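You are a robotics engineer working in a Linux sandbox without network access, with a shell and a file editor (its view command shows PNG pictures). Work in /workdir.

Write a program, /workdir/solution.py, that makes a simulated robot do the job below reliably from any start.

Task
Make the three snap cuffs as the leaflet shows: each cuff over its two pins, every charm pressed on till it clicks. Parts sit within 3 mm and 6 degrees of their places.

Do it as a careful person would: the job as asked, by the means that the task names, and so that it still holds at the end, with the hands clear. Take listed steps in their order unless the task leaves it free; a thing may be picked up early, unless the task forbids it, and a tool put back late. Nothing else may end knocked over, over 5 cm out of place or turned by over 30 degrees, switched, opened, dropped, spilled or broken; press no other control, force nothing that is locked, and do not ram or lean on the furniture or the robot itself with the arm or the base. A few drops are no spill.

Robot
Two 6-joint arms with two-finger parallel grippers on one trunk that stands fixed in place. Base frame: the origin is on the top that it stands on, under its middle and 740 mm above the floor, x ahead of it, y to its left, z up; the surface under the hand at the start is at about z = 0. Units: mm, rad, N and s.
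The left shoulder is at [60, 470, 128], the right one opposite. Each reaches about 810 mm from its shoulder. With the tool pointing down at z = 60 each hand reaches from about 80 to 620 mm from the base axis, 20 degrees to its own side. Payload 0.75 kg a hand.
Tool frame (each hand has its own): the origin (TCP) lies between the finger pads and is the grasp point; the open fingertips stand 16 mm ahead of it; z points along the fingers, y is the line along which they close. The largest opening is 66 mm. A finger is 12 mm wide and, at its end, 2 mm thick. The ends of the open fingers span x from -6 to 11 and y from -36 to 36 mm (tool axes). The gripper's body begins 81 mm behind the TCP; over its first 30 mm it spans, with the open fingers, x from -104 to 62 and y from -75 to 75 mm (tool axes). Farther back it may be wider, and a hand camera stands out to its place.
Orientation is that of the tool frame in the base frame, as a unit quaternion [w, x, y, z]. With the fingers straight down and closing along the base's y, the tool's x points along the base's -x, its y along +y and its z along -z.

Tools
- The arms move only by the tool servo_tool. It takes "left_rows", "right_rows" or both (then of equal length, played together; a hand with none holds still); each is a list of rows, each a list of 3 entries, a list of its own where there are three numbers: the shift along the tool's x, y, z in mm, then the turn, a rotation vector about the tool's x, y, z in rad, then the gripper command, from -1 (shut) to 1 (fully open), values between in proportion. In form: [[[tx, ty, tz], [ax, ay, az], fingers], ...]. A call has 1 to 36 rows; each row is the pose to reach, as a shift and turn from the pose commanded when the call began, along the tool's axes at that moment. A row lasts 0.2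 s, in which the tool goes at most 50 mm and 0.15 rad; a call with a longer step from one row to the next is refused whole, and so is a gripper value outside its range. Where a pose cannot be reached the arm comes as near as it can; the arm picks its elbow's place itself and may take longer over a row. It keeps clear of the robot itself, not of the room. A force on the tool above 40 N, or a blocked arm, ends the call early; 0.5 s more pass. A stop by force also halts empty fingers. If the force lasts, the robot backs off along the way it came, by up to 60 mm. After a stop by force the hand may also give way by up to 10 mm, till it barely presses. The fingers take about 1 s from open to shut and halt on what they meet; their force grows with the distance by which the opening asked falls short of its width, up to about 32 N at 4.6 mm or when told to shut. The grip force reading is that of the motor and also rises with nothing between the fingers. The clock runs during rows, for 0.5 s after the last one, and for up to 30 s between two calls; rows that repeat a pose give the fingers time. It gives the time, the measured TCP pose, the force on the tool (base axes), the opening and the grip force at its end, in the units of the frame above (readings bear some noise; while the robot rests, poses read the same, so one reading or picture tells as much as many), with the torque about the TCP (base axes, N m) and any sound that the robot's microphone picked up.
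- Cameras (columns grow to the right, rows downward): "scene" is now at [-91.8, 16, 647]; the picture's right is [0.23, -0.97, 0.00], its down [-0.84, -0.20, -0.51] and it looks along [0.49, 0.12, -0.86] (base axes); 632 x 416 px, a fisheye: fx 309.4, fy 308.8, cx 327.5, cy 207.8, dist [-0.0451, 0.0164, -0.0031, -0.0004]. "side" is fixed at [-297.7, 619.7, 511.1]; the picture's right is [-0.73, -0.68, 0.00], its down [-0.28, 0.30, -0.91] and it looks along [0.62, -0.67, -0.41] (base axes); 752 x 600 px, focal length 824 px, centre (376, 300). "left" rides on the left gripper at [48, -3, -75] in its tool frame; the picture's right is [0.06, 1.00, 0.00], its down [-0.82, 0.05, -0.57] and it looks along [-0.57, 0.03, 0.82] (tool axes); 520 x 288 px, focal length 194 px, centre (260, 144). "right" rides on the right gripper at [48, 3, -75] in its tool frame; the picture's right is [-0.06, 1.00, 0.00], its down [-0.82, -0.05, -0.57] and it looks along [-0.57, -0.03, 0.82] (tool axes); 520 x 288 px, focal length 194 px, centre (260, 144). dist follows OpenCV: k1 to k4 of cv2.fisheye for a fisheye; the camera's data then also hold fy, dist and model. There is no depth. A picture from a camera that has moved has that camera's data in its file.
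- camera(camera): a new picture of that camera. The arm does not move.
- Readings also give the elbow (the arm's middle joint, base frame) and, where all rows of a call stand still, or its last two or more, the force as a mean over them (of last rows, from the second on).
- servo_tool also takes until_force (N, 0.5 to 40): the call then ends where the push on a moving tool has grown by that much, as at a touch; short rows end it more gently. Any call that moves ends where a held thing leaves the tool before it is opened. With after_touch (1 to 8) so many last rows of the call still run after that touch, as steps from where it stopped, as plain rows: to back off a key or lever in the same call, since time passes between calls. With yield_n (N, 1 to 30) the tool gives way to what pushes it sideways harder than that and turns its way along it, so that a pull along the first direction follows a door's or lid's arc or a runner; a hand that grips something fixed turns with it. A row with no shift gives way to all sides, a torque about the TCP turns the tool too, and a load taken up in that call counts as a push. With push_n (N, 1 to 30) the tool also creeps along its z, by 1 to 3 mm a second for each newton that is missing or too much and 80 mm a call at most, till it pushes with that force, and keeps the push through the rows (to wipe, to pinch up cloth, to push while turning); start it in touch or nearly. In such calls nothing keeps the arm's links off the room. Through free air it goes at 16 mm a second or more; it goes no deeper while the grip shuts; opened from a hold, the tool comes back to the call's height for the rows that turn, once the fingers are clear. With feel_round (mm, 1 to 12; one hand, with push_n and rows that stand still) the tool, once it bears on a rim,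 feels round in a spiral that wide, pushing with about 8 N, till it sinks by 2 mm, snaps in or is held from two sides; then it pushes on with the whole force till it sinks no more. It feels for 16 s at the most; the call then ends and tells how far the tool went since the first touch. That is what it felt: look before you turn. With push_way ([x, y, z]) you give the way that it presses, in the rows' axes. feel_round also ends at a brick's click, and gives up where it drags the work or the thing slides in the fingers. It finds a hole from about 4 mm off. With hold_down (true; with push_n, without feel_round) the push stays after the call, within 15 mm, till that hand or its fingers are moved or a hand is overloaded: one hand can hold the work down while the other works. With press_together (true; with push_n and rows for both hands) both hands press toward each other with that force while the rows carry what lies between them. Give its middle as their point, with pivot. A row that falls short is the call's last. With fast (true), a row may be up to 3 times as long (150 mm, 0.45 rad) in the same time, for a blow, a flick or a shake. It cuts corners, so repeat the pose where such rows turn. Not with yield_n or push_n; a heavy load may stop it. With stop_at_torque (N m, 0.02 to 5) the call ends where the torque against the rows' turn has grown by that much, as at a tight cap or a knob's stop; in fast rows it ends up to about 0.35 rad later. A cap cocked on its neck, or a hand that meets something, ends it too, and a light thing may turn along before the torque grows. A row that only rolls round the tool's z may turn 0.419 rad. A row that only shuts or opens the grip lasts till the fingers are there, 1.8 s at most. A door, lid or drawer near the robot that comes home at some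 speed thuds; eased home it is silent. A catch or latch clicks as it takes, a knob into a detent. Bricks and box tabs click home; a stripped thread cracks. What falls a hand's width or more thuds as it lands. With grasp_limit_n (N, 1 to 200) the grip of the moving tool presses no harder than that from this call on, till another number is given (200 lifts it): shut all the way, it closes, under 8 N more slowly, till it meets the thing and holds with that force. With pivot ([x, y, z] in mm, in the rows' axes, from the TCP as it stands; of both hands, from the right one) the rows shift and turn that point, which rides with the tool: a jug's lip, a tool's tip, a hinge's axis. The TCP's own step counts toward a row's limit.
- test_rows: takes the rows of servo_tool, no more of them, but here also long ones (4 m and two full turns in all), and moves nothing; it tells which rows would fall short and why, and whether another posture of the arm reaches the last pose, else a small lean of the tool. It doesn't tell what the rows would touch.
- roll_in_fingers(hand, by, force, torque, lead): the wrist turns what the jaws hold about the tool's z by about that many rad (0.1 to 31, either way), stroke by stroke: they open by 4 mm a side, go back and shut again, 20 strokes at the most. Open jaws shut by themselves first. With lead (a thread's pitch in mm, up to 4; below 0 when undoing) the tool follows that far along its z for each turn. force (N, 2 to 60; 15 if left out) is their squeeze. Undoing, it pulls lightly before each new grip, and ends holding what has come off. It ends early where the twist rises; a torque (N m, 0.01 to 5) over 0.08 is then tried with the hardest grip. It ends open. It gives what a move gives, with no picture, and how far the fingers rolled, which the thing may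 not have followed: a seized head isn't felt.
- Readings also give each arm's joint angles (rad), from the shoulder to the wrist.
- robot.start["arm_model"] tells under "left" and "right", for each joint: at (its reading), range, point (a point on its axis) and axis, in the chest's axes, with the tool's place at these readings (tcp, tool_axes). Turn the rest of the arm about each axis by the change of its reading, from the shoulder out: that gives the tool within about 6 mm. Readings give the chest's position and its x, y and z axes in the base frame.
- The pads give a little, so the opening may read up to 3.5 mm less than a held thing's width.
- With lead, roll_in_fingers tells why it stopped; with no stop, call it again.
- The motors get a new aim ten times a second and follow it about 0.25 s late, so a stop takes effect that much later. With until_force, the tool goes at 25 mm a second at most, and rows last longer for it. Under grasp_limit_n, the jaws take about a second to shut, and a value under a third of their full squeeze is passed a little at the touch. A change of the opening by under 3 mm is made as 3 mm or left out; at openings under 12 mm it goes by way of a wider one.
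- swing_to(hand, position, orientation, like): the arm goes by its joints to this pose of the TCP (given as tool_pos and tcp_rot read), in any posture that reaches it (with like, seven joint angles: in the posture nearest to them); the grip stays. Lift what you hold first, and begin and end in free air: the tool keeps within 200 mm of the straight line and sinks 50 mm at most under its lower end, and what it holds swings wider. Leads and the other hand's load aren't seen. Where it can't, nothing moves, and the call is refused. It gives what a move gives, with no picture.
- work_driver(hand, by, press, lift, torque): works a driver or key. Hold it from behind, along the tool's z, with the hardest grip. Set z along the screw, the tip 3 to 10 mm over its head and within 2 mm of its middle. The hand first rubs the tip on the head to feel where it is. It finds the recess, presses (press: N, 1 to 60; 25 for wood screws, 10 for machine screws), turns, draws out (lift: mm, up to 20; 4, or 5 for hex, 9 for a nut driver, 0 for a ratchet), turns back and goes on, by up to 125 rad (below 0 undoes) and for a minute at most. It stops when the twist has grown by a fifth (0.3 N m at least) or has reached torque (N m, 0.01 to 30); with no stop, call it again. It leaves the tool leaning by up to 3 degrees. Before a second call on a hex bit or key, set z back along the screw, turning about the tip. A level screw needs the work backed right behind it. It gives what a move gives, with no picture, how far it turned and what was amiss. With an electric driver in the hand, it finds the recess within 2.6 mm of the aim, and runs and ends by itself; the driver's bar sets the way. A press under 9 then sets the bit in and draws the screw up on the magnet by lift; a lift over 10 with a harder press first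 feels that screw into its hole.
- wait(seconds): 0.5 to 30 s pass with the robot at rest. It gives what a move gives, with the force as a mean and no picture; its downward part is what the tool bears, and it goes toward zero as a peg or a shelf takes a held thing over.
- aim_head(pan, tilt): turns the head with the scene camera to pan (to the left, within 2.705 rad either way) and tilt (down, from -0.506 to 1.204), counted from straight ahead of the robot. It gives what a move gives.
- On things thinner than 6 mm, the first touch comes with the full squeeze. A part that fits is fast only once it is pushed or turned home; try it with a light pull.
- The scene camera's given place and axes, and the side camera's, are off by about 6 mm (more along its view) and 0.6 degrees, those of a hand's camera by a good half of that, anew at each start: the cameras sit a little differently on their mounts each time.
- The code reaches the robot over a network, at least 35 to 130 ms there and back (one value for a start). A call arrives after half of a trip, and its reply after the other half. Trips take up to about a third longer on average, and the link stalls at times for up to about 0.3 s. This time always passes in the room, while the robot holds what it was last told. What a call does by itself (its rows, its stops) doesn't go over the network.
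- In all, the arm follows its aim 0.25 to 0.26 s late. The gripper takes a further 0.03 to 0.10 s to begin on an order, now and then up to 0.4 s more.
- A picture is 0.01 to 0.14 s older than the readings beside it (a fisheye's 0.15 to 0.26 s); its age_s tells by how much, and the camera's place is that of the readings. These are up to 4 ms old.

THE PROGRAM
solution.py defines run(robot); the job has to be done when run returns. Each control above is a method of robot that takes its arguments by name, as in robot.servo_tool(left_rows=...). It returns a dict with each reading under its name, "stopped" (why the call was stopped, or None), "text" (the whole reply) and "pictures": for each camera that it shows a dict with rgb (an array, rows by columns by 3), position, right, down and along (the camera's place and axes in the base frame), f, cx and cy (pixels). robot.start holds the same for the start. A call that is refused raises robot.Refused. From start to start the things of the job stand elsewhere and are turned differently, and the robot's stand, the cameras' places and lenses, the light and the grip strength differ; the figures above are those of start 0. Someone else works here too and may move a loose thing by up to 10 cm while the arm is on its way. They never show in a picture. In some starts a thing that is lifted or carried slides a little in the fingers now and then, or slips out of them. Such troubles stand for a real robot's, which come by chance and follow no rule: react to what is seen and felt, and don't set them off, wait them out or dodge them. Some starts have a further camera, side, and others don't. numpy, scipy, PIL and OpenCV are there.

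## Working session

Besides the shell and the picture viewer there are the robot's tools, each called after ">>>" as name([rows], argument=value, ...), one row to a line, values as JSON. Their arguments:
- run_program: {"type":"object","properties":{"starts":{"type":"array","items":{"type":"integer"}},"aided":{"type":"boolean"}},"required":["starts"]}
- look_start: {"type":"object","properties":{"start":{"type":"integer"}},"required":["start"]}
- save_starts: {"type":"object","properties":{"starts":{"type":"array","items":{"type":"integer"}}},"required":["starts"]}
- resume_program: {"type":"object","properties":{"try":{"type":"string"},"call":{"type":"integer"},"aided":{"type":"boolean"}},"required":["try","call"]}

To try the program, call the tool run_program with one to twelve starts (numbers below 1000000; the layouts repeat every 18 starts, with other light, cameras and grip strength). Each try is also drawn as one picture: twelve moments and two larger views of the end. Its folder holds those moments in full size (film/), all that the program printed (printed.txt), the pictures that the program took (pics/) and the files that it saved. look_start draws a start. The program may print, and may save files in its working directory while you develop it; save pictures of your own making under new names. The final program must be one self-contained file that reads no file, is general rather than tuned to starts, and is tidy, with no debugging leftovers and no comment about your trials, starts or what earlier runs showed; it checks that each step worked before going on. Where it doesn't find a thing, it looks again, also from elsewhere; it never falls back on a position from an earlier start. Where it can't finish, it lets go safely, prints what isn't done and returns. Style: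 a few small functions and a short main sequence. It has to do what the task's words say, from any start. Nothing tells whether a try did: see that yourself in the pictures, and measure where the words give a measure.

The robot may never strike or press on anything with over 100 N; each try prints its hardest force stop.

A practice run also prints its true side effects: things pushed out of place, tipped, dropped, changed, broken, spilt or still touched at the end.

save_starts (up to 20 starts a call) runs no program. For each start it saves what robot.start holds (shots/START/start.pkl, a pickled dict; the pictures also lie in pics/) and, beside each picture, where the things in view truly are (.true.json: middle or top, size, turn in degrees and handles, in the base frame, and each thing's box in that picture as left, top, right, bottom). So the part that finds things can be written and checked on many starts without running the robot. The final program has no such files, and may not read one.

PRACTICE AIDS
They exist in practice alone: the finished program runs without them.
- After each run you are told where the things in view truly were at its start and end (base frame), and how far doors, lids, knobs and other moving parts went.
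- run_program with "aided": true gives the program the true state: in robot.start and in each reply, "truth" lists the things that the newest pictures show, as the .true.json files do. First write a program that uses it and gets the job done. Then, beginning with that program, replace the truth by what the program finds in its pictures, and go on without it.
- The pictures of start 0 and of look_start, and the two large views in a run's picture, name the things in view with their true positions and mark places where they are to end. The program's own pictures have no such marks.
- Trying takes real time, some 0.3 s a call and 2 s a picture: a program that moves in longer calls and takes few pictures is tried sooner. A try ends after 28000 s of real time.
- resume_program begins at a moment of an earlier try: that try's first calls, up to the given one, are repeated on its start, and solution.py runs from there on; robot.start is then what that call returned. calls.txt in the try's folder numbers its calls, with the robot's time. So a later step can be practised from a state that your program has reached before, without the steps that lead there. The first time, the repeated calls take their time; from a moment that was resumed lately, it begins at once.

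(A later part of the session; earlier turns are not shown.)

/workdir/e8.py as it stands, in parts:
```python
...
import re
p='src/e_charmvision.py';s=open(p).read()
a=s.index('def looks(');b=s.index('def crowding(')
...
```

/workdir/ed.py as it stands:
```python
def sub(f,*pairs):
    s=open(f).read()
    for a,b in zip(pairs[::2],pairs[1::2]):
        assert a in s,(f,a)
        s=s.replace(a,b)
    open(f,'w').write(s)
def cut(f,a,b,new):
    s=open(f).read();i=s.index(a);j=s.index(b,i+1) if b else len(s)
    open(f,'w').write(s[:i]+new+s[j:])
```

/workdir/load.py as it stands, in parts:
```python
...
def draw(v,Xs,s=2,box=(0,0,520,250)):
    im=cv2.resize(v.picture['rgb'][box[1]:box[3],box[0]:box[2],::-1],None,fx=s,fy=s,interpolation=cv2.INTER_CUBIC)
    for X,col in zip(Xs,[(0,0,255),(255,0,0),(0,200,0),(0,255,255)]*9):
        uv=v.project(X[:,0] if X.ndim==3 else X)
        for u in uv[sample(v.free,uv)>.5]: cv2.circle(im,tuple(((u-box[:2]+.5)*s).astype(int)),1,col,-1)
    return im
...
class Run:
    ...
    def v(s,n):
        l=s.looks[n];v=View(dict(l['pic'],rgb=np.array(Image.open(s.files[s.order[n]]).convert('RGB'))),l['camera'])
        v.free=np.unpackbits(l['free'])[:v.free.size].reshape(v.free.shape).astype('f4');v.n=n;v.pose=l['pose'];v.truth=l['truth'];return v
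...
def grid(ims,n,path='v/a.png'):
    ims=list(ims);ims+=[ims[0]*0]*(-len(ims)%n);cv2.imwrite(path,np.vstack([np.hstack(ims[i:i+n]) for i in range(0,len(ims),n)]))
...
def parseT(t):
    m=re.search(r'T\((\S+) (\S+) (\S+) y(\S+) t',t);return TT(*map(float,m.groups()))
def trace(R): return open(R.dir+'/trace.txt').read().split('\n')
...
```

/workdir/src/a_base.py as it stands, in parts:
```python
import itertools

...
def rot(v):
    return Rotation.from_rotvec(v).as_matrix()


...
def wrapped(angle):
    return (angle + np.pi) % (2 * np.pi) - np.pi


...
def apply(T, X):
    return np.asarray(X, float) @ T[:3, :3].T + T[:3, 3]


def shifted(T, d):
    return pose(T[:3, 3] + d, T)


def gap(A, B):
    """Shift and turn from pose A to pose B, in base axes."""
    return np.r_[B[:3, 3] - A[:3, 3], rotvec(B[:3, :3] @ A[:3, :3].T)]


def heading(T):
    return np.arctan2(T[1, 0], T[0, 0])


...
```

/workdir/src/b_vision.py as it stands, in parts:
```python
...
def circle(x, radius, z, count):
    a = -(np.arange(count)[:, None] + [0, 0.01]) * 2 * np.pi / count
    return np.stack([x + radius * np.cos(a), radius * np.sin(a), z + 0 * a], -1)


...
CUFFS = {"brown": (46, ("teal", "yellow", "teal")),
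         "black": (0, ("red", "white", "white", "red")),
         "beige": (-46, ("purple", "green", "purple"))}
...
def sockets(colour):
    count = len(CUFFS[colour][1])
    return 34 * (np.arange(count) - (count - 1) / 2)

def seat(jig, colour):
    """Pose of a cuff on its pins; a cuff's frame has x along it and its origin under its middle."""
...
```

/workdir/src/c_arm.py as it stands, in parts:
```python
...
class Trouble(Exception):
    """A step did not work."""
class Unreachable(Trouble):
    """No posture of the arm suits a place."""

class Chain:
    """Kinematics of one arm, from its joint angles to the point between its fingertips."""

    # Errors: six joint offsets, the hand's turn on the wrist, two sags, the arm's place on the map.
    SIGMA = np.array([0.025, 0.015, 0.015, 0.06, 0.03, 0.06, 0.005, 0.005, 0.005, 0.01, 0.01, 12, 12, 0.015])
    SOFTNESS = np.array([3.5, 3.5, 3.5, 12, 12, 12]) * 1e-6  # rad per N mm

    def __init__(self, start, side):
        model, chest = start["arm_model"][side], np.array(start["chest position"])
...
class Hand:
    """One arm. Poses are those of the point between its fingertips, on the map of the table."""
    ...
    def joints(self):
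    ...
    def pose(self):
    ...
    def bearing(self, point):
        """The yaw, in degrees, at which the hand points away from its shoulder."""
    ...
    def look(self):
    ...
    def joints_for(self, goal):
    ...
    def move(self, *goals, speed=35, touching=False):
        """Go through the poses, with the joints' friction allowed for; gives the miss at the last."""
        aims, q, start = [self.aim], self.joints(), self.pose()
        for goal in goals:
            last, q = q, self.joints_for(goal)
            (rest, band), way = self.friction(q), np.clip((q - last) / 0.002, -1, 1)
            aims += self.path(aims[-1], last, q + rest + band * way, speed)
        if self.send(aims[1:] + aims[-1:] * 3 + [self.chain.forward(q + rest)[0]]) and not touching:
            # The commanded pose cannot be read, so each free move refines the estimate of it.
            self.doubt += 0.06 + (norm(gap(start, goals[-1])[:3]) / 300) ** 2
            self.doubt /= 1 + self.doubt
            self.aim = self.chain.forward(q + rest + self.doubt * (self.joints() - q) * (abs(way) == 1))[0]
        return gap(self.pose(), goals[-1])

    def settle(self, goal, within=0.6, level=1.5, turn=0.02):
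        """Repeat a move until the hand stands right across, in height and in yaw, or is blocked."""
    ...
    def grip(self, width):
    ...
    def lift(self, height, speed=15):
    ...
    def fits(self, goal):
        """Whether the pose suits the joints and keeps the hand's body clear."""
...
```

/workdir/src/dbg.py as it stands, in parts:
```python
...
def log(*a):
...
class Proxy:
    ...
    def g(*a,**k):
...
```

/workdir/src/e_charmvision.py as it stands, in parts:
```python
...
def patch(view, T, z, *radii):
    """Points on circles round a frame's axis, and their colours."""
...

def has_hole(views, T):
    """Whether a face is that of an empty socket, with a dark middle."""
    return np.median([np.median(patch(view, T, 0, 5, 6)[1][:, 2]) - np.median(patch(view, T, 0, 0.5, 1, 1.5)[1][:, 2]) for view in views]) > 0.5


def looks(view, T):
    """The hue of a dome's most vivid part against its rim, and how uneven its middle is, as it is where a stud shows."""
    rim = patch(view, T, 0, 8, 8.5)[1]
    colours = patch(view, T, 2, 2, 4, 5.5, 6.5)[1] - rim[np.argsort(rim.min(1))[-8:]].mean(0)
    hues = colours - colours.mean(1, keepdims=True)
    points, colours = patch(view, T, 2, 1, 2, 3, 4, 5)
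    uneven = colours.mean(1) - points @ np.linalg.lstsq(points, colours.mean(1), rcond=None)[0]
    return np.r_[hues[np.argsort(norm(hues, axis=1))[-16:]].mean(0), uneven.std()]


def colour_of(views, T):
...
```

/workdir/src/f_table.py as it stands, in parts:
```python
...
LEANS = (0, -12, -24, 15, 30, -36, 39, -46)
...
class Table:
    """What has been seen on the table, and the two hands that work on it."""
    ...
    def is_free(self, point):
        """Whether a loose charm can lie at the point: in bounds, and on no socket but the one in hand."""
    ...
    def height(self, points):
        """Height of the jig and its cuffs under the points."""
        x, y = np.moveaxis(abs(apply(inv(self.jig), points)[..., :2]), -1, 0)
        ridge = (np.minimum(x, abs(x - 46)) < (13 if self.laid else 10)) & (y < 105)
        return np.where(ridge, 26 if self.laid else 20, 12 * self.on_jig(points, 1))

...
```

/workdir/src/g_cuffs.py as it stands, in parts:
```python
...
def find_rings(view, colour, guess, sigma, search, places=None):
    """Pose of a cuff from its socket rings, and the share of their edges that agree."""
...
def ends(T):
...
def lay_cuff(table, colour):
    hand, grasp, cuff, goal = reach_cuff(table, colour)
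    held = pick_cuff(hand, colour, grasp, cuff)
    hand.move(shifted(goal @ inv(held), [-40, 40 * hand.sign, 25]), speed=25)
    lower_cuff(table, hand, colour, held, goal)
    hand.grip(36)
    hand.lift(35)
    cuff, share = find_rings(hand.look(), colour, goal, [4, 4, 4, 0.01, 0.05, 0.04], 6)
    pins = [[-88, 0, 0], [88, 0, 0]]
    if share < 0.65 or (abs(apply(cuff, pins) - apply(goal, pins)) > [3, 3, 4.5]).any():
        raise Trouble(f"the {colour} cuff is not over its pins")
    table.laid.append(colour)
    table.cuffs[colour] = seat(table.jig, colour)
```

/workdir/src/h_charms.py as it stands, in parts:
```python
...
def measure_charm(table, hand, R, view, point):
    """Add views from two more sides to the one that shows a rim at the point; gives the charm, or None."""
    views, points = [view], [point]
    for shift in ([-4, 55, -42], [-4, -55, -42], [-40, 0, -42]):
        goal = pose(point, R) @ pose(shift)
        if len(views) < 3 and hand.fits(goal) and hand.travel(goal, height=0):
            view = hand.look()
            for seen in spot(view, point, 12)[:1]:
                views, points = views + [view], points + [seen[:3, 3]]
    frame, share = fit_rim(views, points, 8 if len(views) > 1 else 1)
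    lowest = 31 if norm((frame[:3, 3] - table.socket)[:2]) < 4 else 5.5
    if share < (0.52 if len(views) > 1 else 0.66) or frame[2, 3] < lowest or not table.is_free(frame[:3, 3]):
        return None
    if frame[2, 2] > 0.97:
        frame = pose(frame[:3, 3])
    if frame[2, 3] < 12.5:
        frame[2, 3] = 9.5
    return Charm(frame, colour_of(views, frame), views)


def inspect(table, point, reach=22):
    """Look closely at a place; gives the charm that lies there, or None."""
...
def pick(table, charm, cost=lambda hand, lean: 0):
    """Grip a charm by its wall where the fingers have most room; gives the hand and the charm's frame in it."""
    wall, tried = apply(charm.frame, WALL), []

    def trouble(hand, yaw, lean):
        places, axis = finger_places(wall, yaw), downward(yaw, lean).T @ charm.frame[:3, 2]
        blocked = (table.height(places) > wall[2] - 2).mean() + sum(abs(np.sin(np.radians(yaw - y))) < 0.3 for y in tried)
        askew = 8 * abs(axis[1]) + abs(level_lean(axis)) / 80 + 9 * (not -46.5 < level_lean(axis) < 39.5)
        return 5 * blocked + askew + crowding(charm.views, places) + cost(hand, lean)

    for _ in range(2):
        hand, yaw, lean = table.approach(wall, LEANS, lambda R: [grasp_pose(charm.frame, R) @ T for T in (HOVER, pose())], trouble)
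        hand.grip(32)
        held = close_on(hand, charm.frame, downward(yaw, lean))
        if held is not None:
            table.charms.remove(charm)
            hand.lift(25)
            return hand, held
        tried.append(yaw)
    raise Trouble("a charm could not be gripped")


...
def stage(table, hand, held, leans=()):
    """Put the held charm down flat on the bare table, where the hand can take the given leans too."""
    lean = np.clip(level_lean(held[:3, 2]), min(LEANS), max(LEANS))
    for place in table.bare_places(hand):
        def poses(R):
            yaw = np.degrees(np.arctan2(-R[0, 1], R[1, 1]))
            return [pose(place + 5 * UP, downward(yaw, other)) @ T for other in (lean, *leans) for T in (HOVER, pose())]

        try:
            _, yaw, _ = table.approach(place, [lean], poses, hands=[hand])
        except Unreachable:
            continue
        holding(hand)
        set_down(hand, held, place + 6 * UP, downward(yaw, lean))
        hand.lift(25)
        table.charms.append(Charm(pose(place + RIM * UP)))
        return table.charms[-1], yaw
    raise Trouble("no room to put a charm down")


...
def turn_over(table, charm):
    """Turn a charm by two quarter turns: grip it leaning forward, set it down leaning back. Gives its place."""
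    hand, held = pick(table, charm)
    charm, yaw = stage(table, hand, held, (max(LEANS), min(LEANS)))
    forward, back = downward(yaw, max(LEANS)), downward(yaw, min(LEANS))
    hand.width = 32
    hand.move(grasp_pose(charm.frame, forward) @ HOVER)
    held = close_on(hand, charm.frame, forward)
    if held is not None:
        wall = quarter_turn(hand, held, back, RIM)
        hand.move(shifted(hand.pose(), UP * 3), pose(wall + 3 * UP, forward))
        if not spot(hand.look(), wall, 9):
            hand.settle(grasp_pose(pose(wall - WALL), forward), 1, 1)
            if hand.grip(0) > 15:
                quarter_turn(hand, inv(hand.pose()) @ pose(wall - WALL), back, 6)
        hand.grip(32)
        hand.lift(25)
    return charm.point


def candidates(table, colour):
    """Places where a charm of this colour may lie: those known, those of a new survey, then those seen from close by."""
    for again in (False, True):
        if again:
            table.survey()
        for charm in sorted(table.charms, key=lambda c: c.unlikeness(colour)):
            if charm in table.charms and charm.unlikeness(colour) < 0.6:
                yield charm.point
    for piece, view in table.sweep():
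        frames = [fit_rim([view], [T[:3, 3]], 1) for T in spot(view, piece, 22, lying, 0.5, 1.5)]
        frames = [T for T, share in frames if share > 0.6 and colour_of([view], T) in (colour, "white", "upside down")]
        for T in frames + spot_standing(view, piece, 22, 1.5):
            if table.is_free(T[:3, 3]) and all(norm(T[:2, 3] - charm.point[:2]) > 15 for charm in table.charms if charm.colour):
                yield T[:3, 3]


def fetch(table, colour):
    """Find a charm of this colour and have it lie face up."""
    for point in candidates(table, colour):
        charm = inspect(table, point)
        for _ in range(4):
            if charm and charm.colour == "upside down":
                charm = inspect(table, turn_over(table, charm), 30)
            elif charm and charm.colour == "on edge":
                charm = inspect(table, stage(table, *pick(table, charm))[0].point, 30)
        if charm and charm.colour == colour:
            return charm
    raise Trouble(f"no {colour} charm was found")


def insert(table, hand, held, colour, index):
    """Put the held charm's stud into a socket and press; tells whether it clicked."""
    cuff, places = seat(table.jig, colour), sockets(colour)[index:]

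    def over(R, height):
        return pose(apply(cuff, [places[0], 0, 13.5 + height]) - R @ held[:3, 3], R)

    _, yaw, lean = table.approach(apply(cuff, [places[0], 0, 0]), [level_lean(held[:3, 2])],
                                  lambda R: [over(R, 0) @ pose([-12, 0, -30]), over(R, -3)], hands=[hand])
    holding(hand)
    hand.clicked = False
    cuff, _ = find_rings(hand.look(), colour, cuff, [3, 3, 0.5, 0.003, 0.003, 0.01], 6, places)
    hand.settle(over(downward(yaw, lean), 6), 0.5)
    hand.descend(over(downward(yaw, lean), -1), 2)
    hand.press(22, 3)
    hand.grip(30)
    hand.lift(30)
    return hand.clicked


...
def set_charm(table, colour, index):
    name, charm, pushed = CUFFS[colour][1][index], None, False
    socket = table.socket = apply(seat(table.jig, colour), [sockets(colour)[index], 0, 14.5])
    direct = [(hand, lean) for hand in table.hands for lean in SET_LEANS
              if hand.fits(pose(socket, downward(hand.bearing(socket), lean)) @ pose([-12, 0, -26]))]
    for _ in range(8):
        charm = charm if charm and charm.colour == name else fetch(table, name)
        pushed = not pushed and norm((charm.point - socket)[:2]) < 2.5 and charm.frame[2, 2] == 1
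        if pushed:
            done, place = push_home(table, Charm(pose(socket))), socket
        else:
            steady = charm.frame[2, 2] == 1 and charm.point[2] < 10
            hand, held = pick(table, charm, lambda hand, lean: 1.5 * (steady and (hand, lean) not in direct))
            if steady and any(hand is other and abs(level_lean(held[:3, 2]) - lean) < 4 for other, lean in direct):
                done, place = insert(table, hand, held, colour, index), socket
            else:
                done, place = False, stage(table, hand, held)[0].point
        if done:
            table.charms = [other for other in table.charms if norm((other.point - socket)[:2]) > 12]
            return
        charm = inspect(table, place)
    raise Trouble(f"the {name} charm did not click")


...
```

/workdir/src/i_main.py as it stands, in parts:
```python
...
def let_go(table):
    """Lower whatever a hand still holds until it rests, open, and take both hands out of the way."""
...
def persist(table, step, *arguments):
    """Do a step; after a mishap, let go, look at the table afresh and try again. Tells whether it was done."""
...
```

```bash
cd /workdir; grep -h "push_home ->" runs/02[3-7]_*/trace.txt | awk '{print $NF}' | sort | uniq -c; cat > e9.py <<'E'
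from ed import *
cut('src/e_charmvision.py','def has_hole(','def looks(','''def has_hole(views, T):
    """Whether a face is that of an empty socket, with a darker or warmer middle."""
    steps = [patch(view, T, 0, 4.8)[1] - np.median(patch(view, T, 0, 0.5, 1, 1.5)[1], 0) for view in views]
    return np.median(np.percentile(np.dot(steps, [-1, 0, 2]), 12, axis=1)) > 0.5


''')
sub('src/c_arm.py','''class Chain:''','''class Ungrippable(Trouble):
    """The fingers did not close on a thing as they should."""


class Chain:''',
'''        aims, q, start = [self.aim], self.joints(), self.pose()
        for goal in goals:
            last, q = q, self.joints_for(goal)
''','''        if self.doubt > 9 and not touching:
            # After a stop the aim is uncertain; a short rise in free air shows where it lies.
            self.doubt = 9
            self.lift(15)
        aims, q, start = [self.aim], self.joints(), self.pose()
        for goal in goals:
            last, q = q, self.joints_for(goal)
''')
sub('src/f_table.py','(13 if self.laid else 10)','(14 if self.laid else 12)')
sub('src/g_cuffs.py','''    hand.move(shifted(goal @ inv(held), [-40, 40 * hand.sign, 25]), speed=25)
''','''    beside = [shifted(goal @ inv(held), [x, 40 * hand.sign, 25]) for x in (-40, 0)]
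    hand.move(beside[not hand.fits(beside[0])], speed=25)
''')
sub('src/h_charms.py',
'''    if share < (0.52 if len(views) > 1 else 0.66) or frame[2, 3] < lowest or not table.is_free(frame[:3, 3]):
        return None
    if frame[2, 2] > 0.97:
        frame = pose(frame[:3, 3])
''','''    if frame[2, 2] > 0.97:
        frame = pose(frame[:3, 3])
    if share < (0.52 if len(views) > 1 else 0.66) or frame[2, 3] < lowest or not table.is_free(frame[:3, 3]) or has_hole(views, frame):
        return None
''',
'raise Trouble("a charm could not be gripped")','raise Ungrippable("a charm could not be gripped")',
'raise Trouble("no room to put a charm down")','raise Unreachable("no room to put a charm down")',
'''    hand, held = pick(table, charm)
    charm, yaw = stage(table, hand, held, (max(LEANS), min(LEANS)))
''','''    hand, held = pick(table, charm, lambda hand, lean: hand.sign)
    try:
        charm, yaw = stage(table, hand, held, (max(LEANS), min(LEANS)))
    except Unreachable:
        return stage(table, hand, held)[0].point
''',
'''share > 0.6 and colour_of([view], T) in (colour, "white", "upside down")]''','''share > 0.6 and not has_hole([view], T) and colour_of([view], T) in (colour, "white", "upside down")]''',
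'''    cuff, _ = find_rings(hand.look(), colour, cuff, [3, 3, 0.5, 0.003, 0.003, 0.01], 6, places)
''','''    view = hand.look()
    cuff, _ = find_rings(view, colour, cuff, [3, 3, 0.5, 0.003, 0.003, 0.01], 6, places)
    if not has_hole([view], cuff @ pose([places[0], 0, 7])):
        stage(table, hand, held)[0].colour = CUFFS[colour][1][index]
        return False
''',
'''"""Put the held charm's stud into a socket and press; tells whether it clicked."""''','''"""Put the held charm's stud into a socket, if that is empty, and press; tells whether it clicked."""''',
'''        charm = charm if charm and charm.colour == name else fetch(table, name)
        pushed = not pushed and norm((charm.point - socket)[:2]) < 2.5 and charm.frame[2, 2] == 1
''','''        if not charm or (charm.colour != name and norm((charm.point - socket)[:2]) > 20):
            charm = fetch(table, name)
        ready = charm.colour == name and charm.frame[2, 2] == 1
        pushed = ready and not pushed and norm((charm.point - socket)[:2]) < 2.5
''',
'''steady = charm.frame[2, 2] == 1 and charm.point[2] < 10''','''steady = ready and charm.point[2] < 10''')
cut('src/h_charms.py','def fetch(','def insert(','''def face_up(table, charm):
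    """Lay a charm on its back if it lies otherwise; gives the charm as it then lies, or None."""
    for _ in range(4):
        if charm and charm.colour == "upside down":
            charm = inspect(table, turn_over(table, charm), 30)
        elif charm and charm.colour == "on edge":
            charm = inspect(table, stage(table, *pick(table, charm))[0].point, 30)
    return charm


def fetch(table, colour):
    """Find a charm of this colour and have it lie face up."""
    for point in candidates(table, colour):
        with contextlib.suppress(Ungrippable):
            charm = face_up(table, inspect(table, point))
            if charm and charm.colour == colour:
                return charm
    raise Trouble(f"no {colour} charm was found")


''')
sub('src/a_base.py','import itertools','import contextlib\nimport itertools')
E
python e9.py && ./mk && cat src/x8.py src/x7.py
```

```text
     20 True
def trial(robot):
    table=Table(robot);prepare(table);rng=np.random.default_rng(int(robot.start['left_tool_pos'][0]*10))
    for name in ('white','green','red'):
        try:
            charm=fetch(table,name)
            hand,held=pick(table,charm)
            ap=table.approach;table.approach=lambda p,l,po,hands:ap(p,l,po,lambda *a:3*rng.random(),hands)
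            try: charm,yaw=stage(table,hand,held,(39,-46))
            finally: del table.approach
            hand.width=32;hand.move(grasp_pose(charm.frame,downward(yaw,39))@HOVER)
            held=close_on(hand,charm.frame,downward(yaw,39));quarter_turn(hand,held,downward(yaw,-46),RIM);hand.grip(32);hand.lift(25)
            log('STOOD',name,charm.point,yaw)
            table.survey()
            if name=='white':
                for view,pieces in table.sweep(): log('SWEEP',view,len(pieces),str([list(p[:2].astype(int)) for p in pieces]).replace('np.int64','').replace('(','').replace(')',''))
            for _ in range(3):
                c=inspect(table,charm.point,30)
                log('SEEN',c)
                if not c or c.colour!='on edge': break
                charm=stage(table,*pick(table,c))[0]
        except Trouble as t: log('TROUBLE',t);let_go(table)
    let_go(table)
def trial(robot):
    table=Table(robot);hand=table.hands[0];out=[];rng=np.random.default_rng(0)
    table.hands[1].park()
    hand.travel(pose([300,-250,100],downward(30)),height=0)
    while len(out)<500:
        p=rng.uniform([50,-300,5],[300,100,60]);lean=rng.choice(LEANS);yaw=hand.bearing(p)+rng.uniform(-135,135)
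        g=pose(p,downward(yaw,lean));q=hand.chain.solve(g)
        if q is None or norm(p[:2]-[60,-470])<250 or not (abs(q-hand.chain.range.mean(1))<np.diff(hand.chain.range)[:,0]/2-0.08).all(): continue
        d=norm(apply(g,np.r_[BODY,[[0,0,0]]])[:,:2],axis=1).min()
        if not 20<d<200: continue
        aims=hand.path(hand.aim,hand.joints(),q,35)[::-3][::-1]
        out.append((lean,g,q,len(aims),robot.r.test_rows(right_rows=hand.rows(aims))['text']))
    pickle.dump(out,open('map.pkl','wb'))
```

```bash
cd /workdir; cat > e9.py <<'E'
from ed import *
sub('src/c_arm.py','''(self.joints() - q) * (abs(way) == 1))[0]
''','''(self.joints() - q) * (abs(way) == 1))[0]
        elif not touching and "left the tool" in (self.reply["stopped"] or ""):
            raise Trouble(f"a thing slipped out of the {self.side} hand")
''')
E
python e9.py; cat > src/x9.py <<'E'
def trial(robot):
    G=globals();rng=np.random.default_rng(int(robot.start['left_tool_pos'][0]*10));real=G['pick_cuff'];dropped=[]
    def pick_cuff_(hand,colour,grasp,cuff):
        held=real(hand,colour,grasp,cuff)
        if colour in dropped: return held
        dropped.append(colour);a=hand.pose();b=min((shifted(g@inv(held),[-20,40,25]) for g in ends(seat(hand.table.jig,colour))),key=lambda T:abs(wrapped(heading(T)-np.pi-np.radians(hand.bearing(T[:3,3])))))
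        t=rng.uniform(.05,1);g=gap(a,b)*t;hand.move(pose(a[:3,3]+g[:3],rot(g[3:])@a[:3,:3]),speed=25)
        hand.grip(50);log('DROPPED',colour,t,hand.pose());hand.grip(0);raise Trouble('dropped on purpose')
    G['pick_cuff']=pick_cuff_
    table=Table(robot);persist(table,prepare)
    for colour in CUFFS: print(colour,persist(table,place_cuff,colour))
    if 'brown' in table.laid:
        table.socket=apply(seat(table.jig,'brown'),[-34,0,14.5])
        hand,held=pick(table,fetch(table,'green'),lambda h,l:abs(l)/6)
        p=Hand.press;Hand.press=lambda *a:None
        try: insert(table,hand,held,'brown',0)
        finally: Hand.press=p
        print(persist(table,set_charm,'brown',0))
    let_go(table)
E
./mk src/x9.py
```

```text
(no output)
```

>>> run_program(starts=[0,4,7,9,14,16], aided=true)

```text
start 0: the program ran to its end; ended at 465 s after 281 calls; force stops 0; side effects: none; picture: runs/028_start0/film.png
truly, at the start (base frame, mm): brown leather cuff middle [356.0, 185.0, 20.0], turned 19.0 degrees; black leather cuff middle [328.0, 265.0, 20.0], turned 19.0 degrees; beige leather cuff middle [342.0, 225.0, 20.0], turned 19.0 degrees; teal snap charm middle [324.0, 4.0, 19.0], turned 10.0 degrees; yellow snap charm middle [164.0, -53.0, 7.0], turned -123.0 degrees; teal snap charm middle [438.0, -206.0, 7.0], turned -95.0 degrees; red snap charm middle [348.0, -277.0, 15.0], turned -75.0 degrees; white snap charm middle [299.0, -130.0, 13.0], turned -133.0 degrees; white snap charm middle [157.0, -115.0, 7.0], turned 87.0 degrees; red snap charm middle [183.0, 37.0, 7.0], turned -165.0 degrees; purple snap charm middle [281.0, 15.0, 19.0], turned 57.0 degrees; green snap charm middle [458.0, -375.0, 7.0], turned 90.0 degrees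; purple snap charm middle [321.0, -405.0, 7.0], turned -180.0 degrees; charm board middle [279.0, -251.0, 7.0], turned -96.0 degrees; cuff leaflet middle [576.0, 95.0, 133.0], turned -89.0 degrees; cuff rest middle [342.0, 225.0, 8.0], turned -71.0 degrees
truly, at the end (base frame, mm): brown leather cuff middle [330.0, 90.0, 25.0], turned -52.0 degrees; black leather cuff middle [286.0, 43.0, 20.0], turned -90.0 degrees; beige leather cuff middle [313.0, 169.0, 18.0], turned -19.0 degrees; teal snap charm middle [196.0, 149.0, 7.0], turned -56.0 degrees; yellow snap charm middle [164.0, -53.0, 7.0], turned -123.0 degrees; teal snap charm middle [438.0, -206.0, 7.0], turned -95.0 degrees; red snap charm middle [348.0, -277.0, 15.0], turned -75.0 degrees; white snap charm middle [299.0, -130.0, 13.0], turned -133.0 degrees; white snap charm middle [157.0, -115.0, 7.0], turned 87.0 degrees; red snap charm middle [183.0, 37.0, 7.0], turned -165.0 degrees; purple snap charm middle [185.0, 100.0, 7.0], turned -11.0 degrees; green snap charm middle [458.0, -375.0, 7.0], turned 90.0 degrees; purple snap charm middle [321.0, -405.0, 7.0], turned -180.0 degrees; teal round bead middle [291.0, 464.0, 15.0], turned 90.0 degrees; white round bead middle [329.0, 464.0, 15.0], turned 90.0 degrees; blue letter bead middle [291.0, 426.0, 15.0], turned -90.0 degrees
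Trouble: dropped on purpose
Trouble: the brown cuff is not where it was seen
Trouble: the brown cuff is not where it was seen
Trouble: the brown cuff is not where it was seen
brown False
Trouble: dropped on purpose
Trouble: the black cuff is not where it was seen
Trouble: the black cuff is not where it was seen
Trouble: the black cuff is not where it was seen
black False
Trouble: dropped on purpose
Trouble: the beige cuff was not gripped
Trouble: the beige cuff was not gripped
Trouble: the beige cuff was not gripped
beige False
calls 281 tests 59 clock 465.4 cpu 51 snaps 0

start 4: the program ran to its end; ended at 568 s after 374 calls; force stops 0; side effects: none; picture: runs/028_start4/film.png
truly, at the start (base frame, mm): brown leather cuff middle [324.0, 172.0, 20.0], turned -16.0 degrees; black leather cuff middle [347.0, 252.0, 20.0], turned -16.0 degrees; beige leather cuff middle [336.0, 212.0, 20.0], turned -16.0 degrees; teal snap charm middle [407.0, -18.0, 7.0], turned -116.0 degrees; yellow snap charm middle [179.0, -102.0, 7.0], turned -38.0 degrees; teal snap charm middle [328.0, -213.0, 7.0], turned -71.0 degrees; white snap charm middle [68.0, -265.0, 7.0], turned -63.0 degrees; white snap charm middle [395.0, -201.0, 7.0], turned 42.0 degrees; red snap charm middle [195.0, 14.0, 7.0], turned -177.0 degrees; purple snap charm middle [384.0, -366.0, 7.0], turned -64.0 degrees; green snap charm middle [265.0, -146.0, 15.0], turned 96.0 degrees; purple snap charm middle [211.0, -15.0, 7.0], turned 48.0 degrees; cuff rest middle [336.0, 212.0, 8.0], turned -106.0 degrees; charm board middle [206.0, -221.0, 7.0], turned -78.0 degrees; orange letter bead middle [329.0, 388.0, 15.0], turned -90.0 degrees; yellow letter bead middle [367.0,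 388.0, 15.0], turned -90.0 degrees
truly, at the end (base frame, mm): brown leather cuff middle [351.0, -10.0, 24.0], turned -90.0 degrees; black leather cuff middle [321.0, 191.0, 24.0], turned -40.0 degrees; beige leather cuff middle [333.0, 217.0, 20.0], turned -18.0 degrees; teal snap charm middle [407.0, -18.0, 7.0], turned -116.0 degrees; yellow snap charm middle [179.0, -102.0, 7.0], turned -38.0 degrees; teal snap charm middle [351.0, -44.0, 31.0], turned -51.0 degrees; white snap charm middle [68.0, -265.0, 7.0], turned -63.0 degrees; white snap charm middle [395.0, -201.0, 7.0], turned 42.0 degrees; red snap charm middle [195.0, 14.0, 7.0], turned -177.0 degrees; purple snap charm middle [384.0, -366.0, 7.0], turned -64.0 degrees; green snap charm middle [342.0, -269.0, 7.0], turned 117.0 degrees; purple snap charm middle [211.0, -15.0, 7.0], turned 48.0 degrees; teal round bead middle [291.0, 464.0, 15.0], turned 90.0 degrees; white round bead middle [329.0, 464.0, 15.0], turned 90.0 degrees; red letter bead middle [291.0, 502.0, 15.0], turned -90.0 degrees; black round bead middle [329.0, 502.0, 15.0], turned 90.0 degrees
Trouble: dropped on purpose
brown True
Trouble: dropped on purpose
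Trouble: the black cuff was not gripped
Trouble: the black cuff was not gripped
Trouble: the black cuff was not gripped
black False
Trouble: the beige cuff was not gripped
Trouble: the beige cuff was not gripped
Trouble: the beige cuff was not gripped
Trouble: the beige cuff was not gripped
beige False
True
calls 374 tests 66 clock 567.9 cpu 38 snaps 1

start 7: the program ran to its end; ended at 627 s after 398 calls; force stops 0; side effects: none; picture: runs/028_start7/film.png
truly, at the start (base frame, mm): brown leather cuff middle [297.0, 181.0, 20.0], turned -20.0 degrees; black leather cuff middle [325.0, 260.0, 20.0], turned -20.0 degrees; beige leather cuff middle [311.0, 220.0, 20.0], turned -20.0 degrees; teal snap charm middle [323.0, -370.0, 7.0], turned -2.0 degrees; yellow snap charm middle [490.0, -306.0, 7.0], turned 83.0 degrees; teal snap charm middle [103.0, 24.0, 7.0], turned 53.0 degrees; red snap charm middle [325.0, -138.0, 7.0], turned 134.0 degrees; white snap charm middle [437.0, -116.0, 7.0], turned -18.0 degrees; white snap charm middle [179.0, -78.0, 7.0], turned -70.0 degrees; red snap charm middle [67.0, -132.0, 7.0], turned 48.0 degrees; purple snap charm middle [416.0, 76.0, 7.0], turned 118.0 degrees; green snap charm middle [429.0, -196.0, 7.0], turned -11.0 degrees; purple snap charm middle [460.0, 10.0, 7.0], turned -74.0 degrees; charm board middle [328.0, -250.0, 7.0], turned -86.0 degrees; cuff rest middle [311.0, 220.0, 8.0], turned -110.0 degrees; cuff leaflet middle [625.0, 10.0, 133.0], turned -80.0 degrees
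truly, at the end (base frame, mm): brown leather cuff middle [351.0, -11.0, 24.0], turned -90.0 degrees; black leather cuff middle [306.0, -10.0, 23.0], turned -90.0 degrees; beige leather cuff middle [259.0, -11.0, 24.0], turned -90.0 degrees; teal snap charm middle [210.0, -195.0, 7.0], turned 38.0 degrees; yellow snap charm middle [490.0, -306.0, 7.0], turned 83.0 degrees; teal snap charm middle [351.0, -45.0, 31.0], turned -51.0 degrees; red snap charm middle [325.0, -138.0, 7.0], turned 134.0 degrees; white snap charm middle [437.0, -116.0, 7.0], turned -18.0 degrees; white snap charm middle [179.0, -78.0, 7.0], turned -70.0 degrees; red snap charm middle [67.0, -132.0, 7.0], turned 48.0 degrees; purple snap charm middle [416.0, 76.0, 7.0], turned 118.0 degrees; green snap charm middle [199.0, -245.0, 7.0], turned 26.0 degrees; purple snap charm middle [460.0, 10.0, 7.0], turned -74.0 degrees; red letter bead middle [291.0, 502.0, 15.0], turned -90.0 degrees; pink letter bead middle [367.0, 426.0, 15.0], turned -90.0 degrees; purple letter bead middle [253.0, 464.0, 15.0], turned -90.0 degrees
Trouble: the left hand cannot reach [350.  29. 216.]
Trouble: dropped on purpose
brown True
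Trouble: dropped on purpose
black True
Trouble: dropped on purpose
beige True
True
calls 398 tests 64 clock 627.2 cpu 26 snaps 1

start 9: the program ran to its end; ended at 603 s after 381 calls; force stops 0; side effects: none; picture: runs/028_start9/film.png
truly, at the start (base frame, mm): brown leather cuff middle [292.0, 197.0, 20.0], turned -5.0 degrees; black leather cuff middle [299.0, 280.0, 20.0], turned -5.0 degrees; beige leather cuff middle [296.0, 238.0, 20.0], turned -5.0 degrees; teal snap charm middle [425.0, -6.0, 7.0], turned -48.0 degrees; yellow snap charm middle [158.0, -124.0, 7.0], turned 122.0 degrees; teal snap charm middle [498.0, -161.0, 7.0], turned 83.0 degrees; red snap charm middle [288.0, -156.0, 7.0], turned 77.0 degrees; white snap charm middle [216.0, 66.0, 7.0], turned -157.0 degrees; white snap charm middle [401.0, -111.0, 7.0], turned -19.0 degrees; red snap charm middle [370.0, 14.0, 19.0], turned 138.0 degrees; purple snap charm middle [424.0, -261.0, 7.0], turned 38.0 degrees; green snap charm middle [160.0, -307.0, 7.0], turned 132.0 degrees; purple snap charm middle [173.0, -358.0, 7.0], turned 168.0 degrees; cuff rest middle [296.0, 238.0, 8.0], turned -95.0 degrees; cuff leaflet middle [588.0, 112.0, 133.0], turned -80.0 degrees; charm board middle [310.0, -245.0, 7.0], turned -90.0 degrees
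truly, at the end (base frame, mm): brown leather cuff middle [352.0, -10.0, 24.0], turned -90.0 degrees; black leather cuff middle [297.0, 269.0, 21.0], turned -9.0 degrees; beige leather cuff middle [295.0, 240.0, 20.0], turned -5.0 degrees; teal snap charm middle [425.0, -6.0, 7.0], turned -48.0 degrees; yellow snap charm middle [158.0, -124.0, 7.0], turned 122.0 degrees; teal snap charm middle [352.0, -44.0, 31.0], turned -122.0 degrees; red snap charm middle [288.0, -156.0, 7.0], turned 77.0 degrees; white snap charm middle [216.0, 66.0, 7.0], turned -157.0 degrees; white snap charm middle [401.0, -111.0, 7.0], turned -19.0 degrees; red snap charm middle [208.0, 131.0, 7.0], turned -112.0 degrees; purple snap charm middle [424.0, -261.0, 7.0], turned 38.0 degrees; green snap charm middle [184.0, -216.0, 7.0], turned -132.0 degrees; purple snap charm middle [173.0, -358.0, 7.0], turned 168.0 degrees; teal round bead middle [291.0, 464.0, 15.0], turned 90.0 degrees; red letter bead middle [291.0, 502.0, 15.0], turned -90.0 degrees; white round bead middle [329.0, 464.0, 15.0], turned 90.0 degrees
Trouble: dropped on purpose
brown True
Trouble: dropped on purpose
Trouble: the black cuff was not gripped
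Trouble: the black cuff was not gripped
Trouble: the black cuff was not gripped
black False
Trouble: the beige cuff was not gripped
Trouble: the beige cuff was not gripped
Trouble: the beige cuff was not gripped
Trouble: the beige cuff was not gripped
beige False
True
calls 381 tests 60 clock 602.7 cpu 37 snaps 1

start 14: the program ran to its end; ended at 584 s after 360 calls; force stops 0; side effects: none; picture: runs/028_start14/film.png
truly, at the start (base frame, mm): brown leather cuff middle [228.0, 192.0, 20.0], turned -10.0 degrees; black leather cuff middle [243.0, 275.0, 20.0], turned -10.0 degrees; beige leather cuff middle [236.0, 233.0, 20.0], turned -10.0 degrees; teal snap charm middle [431.0, -355.0, 7.0], turned 50.0 degrees; yellow snap charm middle [178.0, -234.0, 7.0], turned -46.0 degrees; teal snap charm middle [397.0, -129.0, 7.0], turned 69.0 degrees; red snap charm middle [177.0, -125.0, 7.0], turned 101.0 degrees; white snap charm middle [469.0, -209.0, 7.0], turned -106.0 degrees; white snap charm middle [308.0, -225.0, 18.0], turned 38.0 degrees; red snap charm middle [255.0, -236.0, 15.0], turned -165.0 degrees; purple snap charm middle [481.0, -254.0, 7.0], turned 10.0 degrees; green snap charm middle [148.0, -305.0, 7.0], turned 109.0 degrees; purple snap charm middle [326.0, -389.0, 7.0], turned 92.0 degrees; black round bead middle [367.0, 502.0, 15.0], turned 90.0 degrees; pink letter bead middle [367.0, 426.0, 15.0], turned -90.0 degrees; white round bead middle [329.0, 464.0, 15.0], turned 90.0 degrees
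truly, at the end (base frame, mm): brown leather cuff middle [351.0, -9.0, 24.0], turned -90.0 degrees; black leather cuff middle [280.0, 48.0, 16.0], turned -90.0 degrees; beige leather cuff middle [259.0, -10.0, 24.0], turned -90.0 degrees; teal snap charm middle [431.0, -355.0, 7.0], turned 50.0 degrees; yellow snap charm middle [178.0, -234.0, 7.0], turned -46.0 degrees; teal snap charm middle [351.0, -43.0, 31.0], turned 96.0 degrees; red snap charm middle [177.0, -125.0, 7.0], turned 101.0 degrees; white snap charm middle [469.0, -209.0, 7.0], turned -106.0 degrees; white snap charm middle [308.0, -225.0, 18.0], turned 38.0 degrees; red snap charm middle [255.0, -236.0, 15.0], turned -165.0 degrees; purple snap charm middle [481.0, -254.0, 7.0], turned 10.0 degrees; green snap charm middle [159.0, -186.0, 7.0], turned 179.0 degrees; purple snap charm middle [326.0, -389.0, 7.0], turned 92.0 degrees; teal round bead middle [291.0, 464.0, 15.0], turned 90.0 degrees; red letter bead middle [291.0, 502.0, 15.0], turned -90.0 degrees; pen end knob middle [253.0, 502.0, 16.0], turned 90.0 degrees
Trouble: dropped on purpose
brown True
Trouble: dropped on purpose
Trouble: the black cuff was not gripped
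Trouble: a thing slipped out of the left hand
Trouble: the black cuff was not found
black False
Trouble: dropped on purpose
beige True
True
calls 360 tests 62 clock 583.6 cpu 31 snaps 1

start 16: the program ran to its end; ended at 438 s after 265 calls; force stops 0; side effects: none; picture: runs/028_start16/film.png
truly, at the start (base frame, mm): brown leather cuff middle [274.0, 135.0, 20.0], turned -4.0 degrees; black leather cuff middle [280.0, 219.0, 20.0], turned -4.0 degrees; beige leather cuff middle [277.0, 177.0, 20.0], turned -4.0 degrees; teal snap charm middle [305.0, -404.0, 7.0], turned 52.0 degrees; yellow snap charm middle [330.0, -183.0, 7.0], turned 7.0 degrees; teal snap charm middle [135.0, -88.0, 7.0], turned 99.0 degrees; red snap charm middle [531.0, -260.0, 7.0], turned 68.0 degrees; white snap charm middle [123.0, -273.0, 7.0], turned 65.0 degrees; white snap charm middle [400.0, -75.0, 7.0], turned -124.0 degrees; red snap charm middle [337.0, -140.0, 7.0], turned -33.0 degrees; purple snap charm middle [332.0, -380.0, 7.0], turned -140.0 degrees; green snap charm middle [391.0, -191.0, 7.0], turned -45.0 degrees; purple snap charm middle [67.0, -329.0, 7.0], turned -150.0 degrees; cuff rest middle [277.0, 177.0, 8.0], turned -94.0 degrees; cuff leaflet middle [570.0, 37.0, 133.0], turned -77.0 degrees; charm board middle [260.0, -295.0, 7.0], turned -90.0 degrees
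truly, at the end (base frame, mm): brown leather cuff middle [278.0, -19.0, 16.0], turned -90.0 degrees; black leather cuff middle [280.0, 194.0, 20.0], turned -5.0 degrees; beige leather cuff middle [283.0, 169.0, 20.0], turned -5.0 degrees; teal snap charm middle [305.0, -404.0, 7.0], turned 52.0 degrees; yellow snap charm middle [330.0, -183.0, 7.0], turned 7.0 degrees; teal snap charm middle [135.0, -88.0, 7.0], turned 99.0 degrees; red snap charm middle [531.0, -260.0, 7.0], turned 68.0 degrees; white snap charm middle [123.0, -273.0, 7.0], turned 65.0 degrees; white snap charm middle [400.0, -75.0, 7.0], turned -124.0 degrees; red snap charm middle [337.0, -140.0, 7.0], turned -33.0 degrees; purple snap charm middle [332.0, -380.0, 7.0], turned -140.0 degrees; green snap charm middle [391.0, -191.0, 7.0], turned -45.0 degrees; purple snap charm middle [67.0, -329.0, 7.0], turned -150.0 degrees; black round bead middle [317.0, 452.0, 15.0], turned 90.0 degrees; black round bead middle [279.0, 452.0, 15.0], turned 90.0 degrees; white round bead middle [279.0, 414.0, 15.0], turned 90.0 degrees
Trouble: the left hand cannot reach [286.  -7. 216.]
Trouble: dropped on purpose
Trouble: the brown cuff was not gripped
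Trouble: the brown cuff was not gripped
Trouble: the brown cuff was not gripped
brown False
Trouble: dropped on purpose
Trouble: the black cuff was not gripped
Trouble: the black cuff was not gripped
Trouble: the black cuff was not gripped
black False
Trouble: the beige cuff was not gripped
Trouble: the beige cuff was not gripped
Trouble: the beige cuff was not gripped
Trouble: the beige cuff was not gripped
beige False
calls 265 tests 55 clock 437.7 cpu 52 snaps 0
```

```bash
cd /workdir; cat > t.py <<'E'
from ds import *
ims=[]
for s in (0,4,9,14,16):
    R=Run('028_start%d'%s);L=trace(R);last=None;k=0
    for i,l in enumerate(L):
        w=l.split()
        if len(w)>3 and w[2]=='pick_cuff' and w[3] in 'LR': first=None;col=w[4]
        if len(w)>3 and w[2]=='rings': first=first or l;lastl=l
        if len(w)>3 and w[2]=='pick_cuff' and w[3]=='!!' and (s,col)!=last:
            last=(s,col);v=R.v(int(first.split()[4][1:]));T=parseT(first)
            im=draw(v,[apply(T,np.concatenate([circle(x,9,7,28) for x in sockets(col)]))],1,(0,0,520,250));cv2.putText(im,'%d %s %s %s'%(s,v.n,col,first.split()[-1]),(3,14),0,.5,(0,255,255),1);ims.append(im)
            print(s,col,re.sub(' +',' ',first)[:110],'|',' | '.join(re.sub(r' +',' ',x)[8:].split(' F ')[0][-48:] for x in L[i-4:i] if 'grip' in x or 'move' in x),[(t['centre'],t['tilt']) for t in v.truth if t['name'].startswith(col+' leather')])
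grid(ims,3)
E
python t.py
```

```text
0 brown  131 212 rings -> v131 brown T(326.5 95.6 21.3 y-55.1 t2) [-7.5 -2.4 5.3 -1.5 -1.5 -5.1] 0.47 | .0 y130.0 t0) miss [-3.5 -2.2 1.3 -0.5 0.4 -0.5] [([330.0, 89.0, 24.0], 28)]
0 black  187 306 rings -> v187 black T(282.0 50.0 15.6 y-90.2 t1) [-2. 0. -0.4 -0.9 -0.4 -0.2] 0.58 | 69.0 y90.0 t0) miss [-4.1 -0.3 4.6 -0.8 0.6 0.3] [([286.0, 43.0, 20.0], 22)]
0 beige  239 396 rings -> v239 beige T(310.8 177.6 10.6 y-19.6 t3) [ 0.8 1.6 -5.4 1.2 2.8 2.9] 0.77 | 10.3 y160.4 t5) miss [-1.4 1.3 -5.4 0.7 0.5 0.3] |  grip -> 40 39.90 [([312.0, 170.0, 18.0], 10)]
4 black  130 221 rings -> v130 black T(329.7 187.3 20.0 y-37.5 t2) [-6.3 -4.7 4. 1.7 1.3 2.5] 0.91 | 8.0 y142.3 t3) miss [-2.6 2.6 -4.4 0.6 0.5 -0.2] |  grip -> 40 40.00 [([328.0, 186.0, 24.0], 8)]
4 beige  167 278 rings -> v167 beige T(338.0 214.3 14.9 y-15.2 t2) [-6. -3.7 -1.1 -0.4 -1.8 -0.2] 0.88 | 2.9 y164.7 t2) miss [ -2.7 3.6 -11.1 1.1 1. 0.4] |  grip -> 40 39.70 [([336.0, 213.0, 20.0], 0)]
9 black  146 244 rings -> v146 black T(299.6 257.2 17.6 y-10.4 t1) [-6.4 5.2 1.6 -0.4 -0.6 -0.4] 0.96 | 15.5 y169.5 t1) miss [-2.2 2.5 -6.2 0.6 0.6 0.3] |  grip -> 40 39.80 [([297.0, 266.0, 21.0], 6)]
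9 beige  186 304 rings -> v186 beige T(297.5 231.0 15.6 y-5.6 t1) [-2.5 7. -0.4 -0.2 -1.4 1.9] 1.00 | 13.3 y174.5 t1) miss [-2. 2.1 -8.1 0.5 0.6 -0.4] |  grip -> 40 40.50 [([294.0, 241.0, 20.0], 0)]
14 black  142 241 rings -> v142 black T(285.4 100.7 16.7 y-65.2 t4) [-0.6 -3.3 0.7 -3.1 -1.9 -2.7] 0.86 | 13.7 y114.5 t5) miss [-1.2 2.4 -6.7 0.5 0.3 0.4] |  grip -> 40 40.00 [([273.0, 111.0, 19.0], 10)]
16 brown  98 159 rings -> v98 brown T(281.0 -21.6 12.3 y-89.9 t0) [-1. -1.6 -3.7 0.2 0. 0.1] 0.83 | 8 y90.2 t12) miss [ -0.5 1.2 -11.2 0.8 0.2 -0.4] |  grip -> 40 39.60 [([278.0, -19.0, 16.0], 0)]
16 black  173 283 rings -> v173 black T(277.3 196.9 19.0 y-3.9 t1) [-8.7 -1.1 3. -0.5 0.3 -1.4] 0.76 |  16.6 y175.7 t1) miss [-0.7 2. -4.9 0.5 0.3 0.2] |  grip -> 40 39.60 [([276.0, 199.0, 23.0], 17)]
16 beige  215 350 rings -> v215 beige T(278.8 174.4 14.8 y-4.7 t2) [-5.2 2.4 -1.2 -0.1 -1.8 0.3] 0.92 | .7 y175.3 t1) miss [ -1.7 2.7 -11.7 1. 0.8 -0.5] |  grip -> 40 40.30 [([277.0, 177.0, 20.0], 0)]
```

View /workdir/v/a.png

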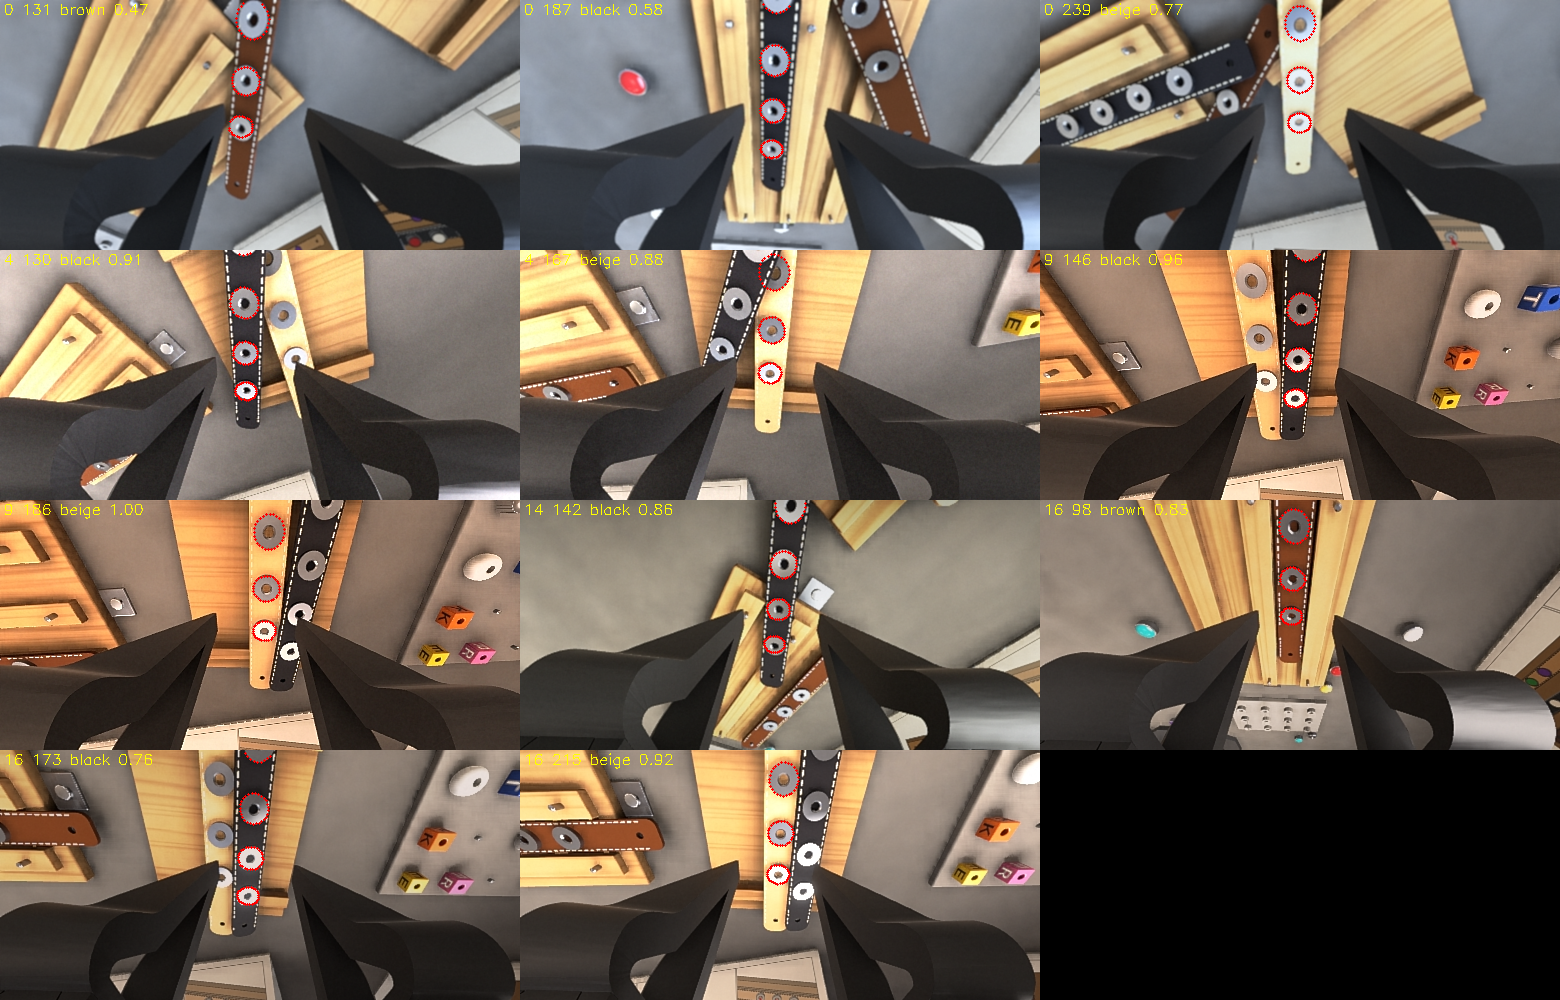

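```bash
cd /workdir; ls v | head -30; python - <<'E'
import cv2,glob
for f in ['start0/pics/000_side.png','start0/pics/000_scene.png']: print(cv2.imread(f).shape)
im=cv2.imread('runs/027_start23/film.png')
c=im[630:775,255:445];cv2.imwrite('v/a.png',cv2.resize(c,None,fx=5,fy=5,interpolation=cv2.INTER_CUBIC))
E
```

```text
a.png
b.png
z.png
(600, 752, 3)
(416, 632, 3)
```

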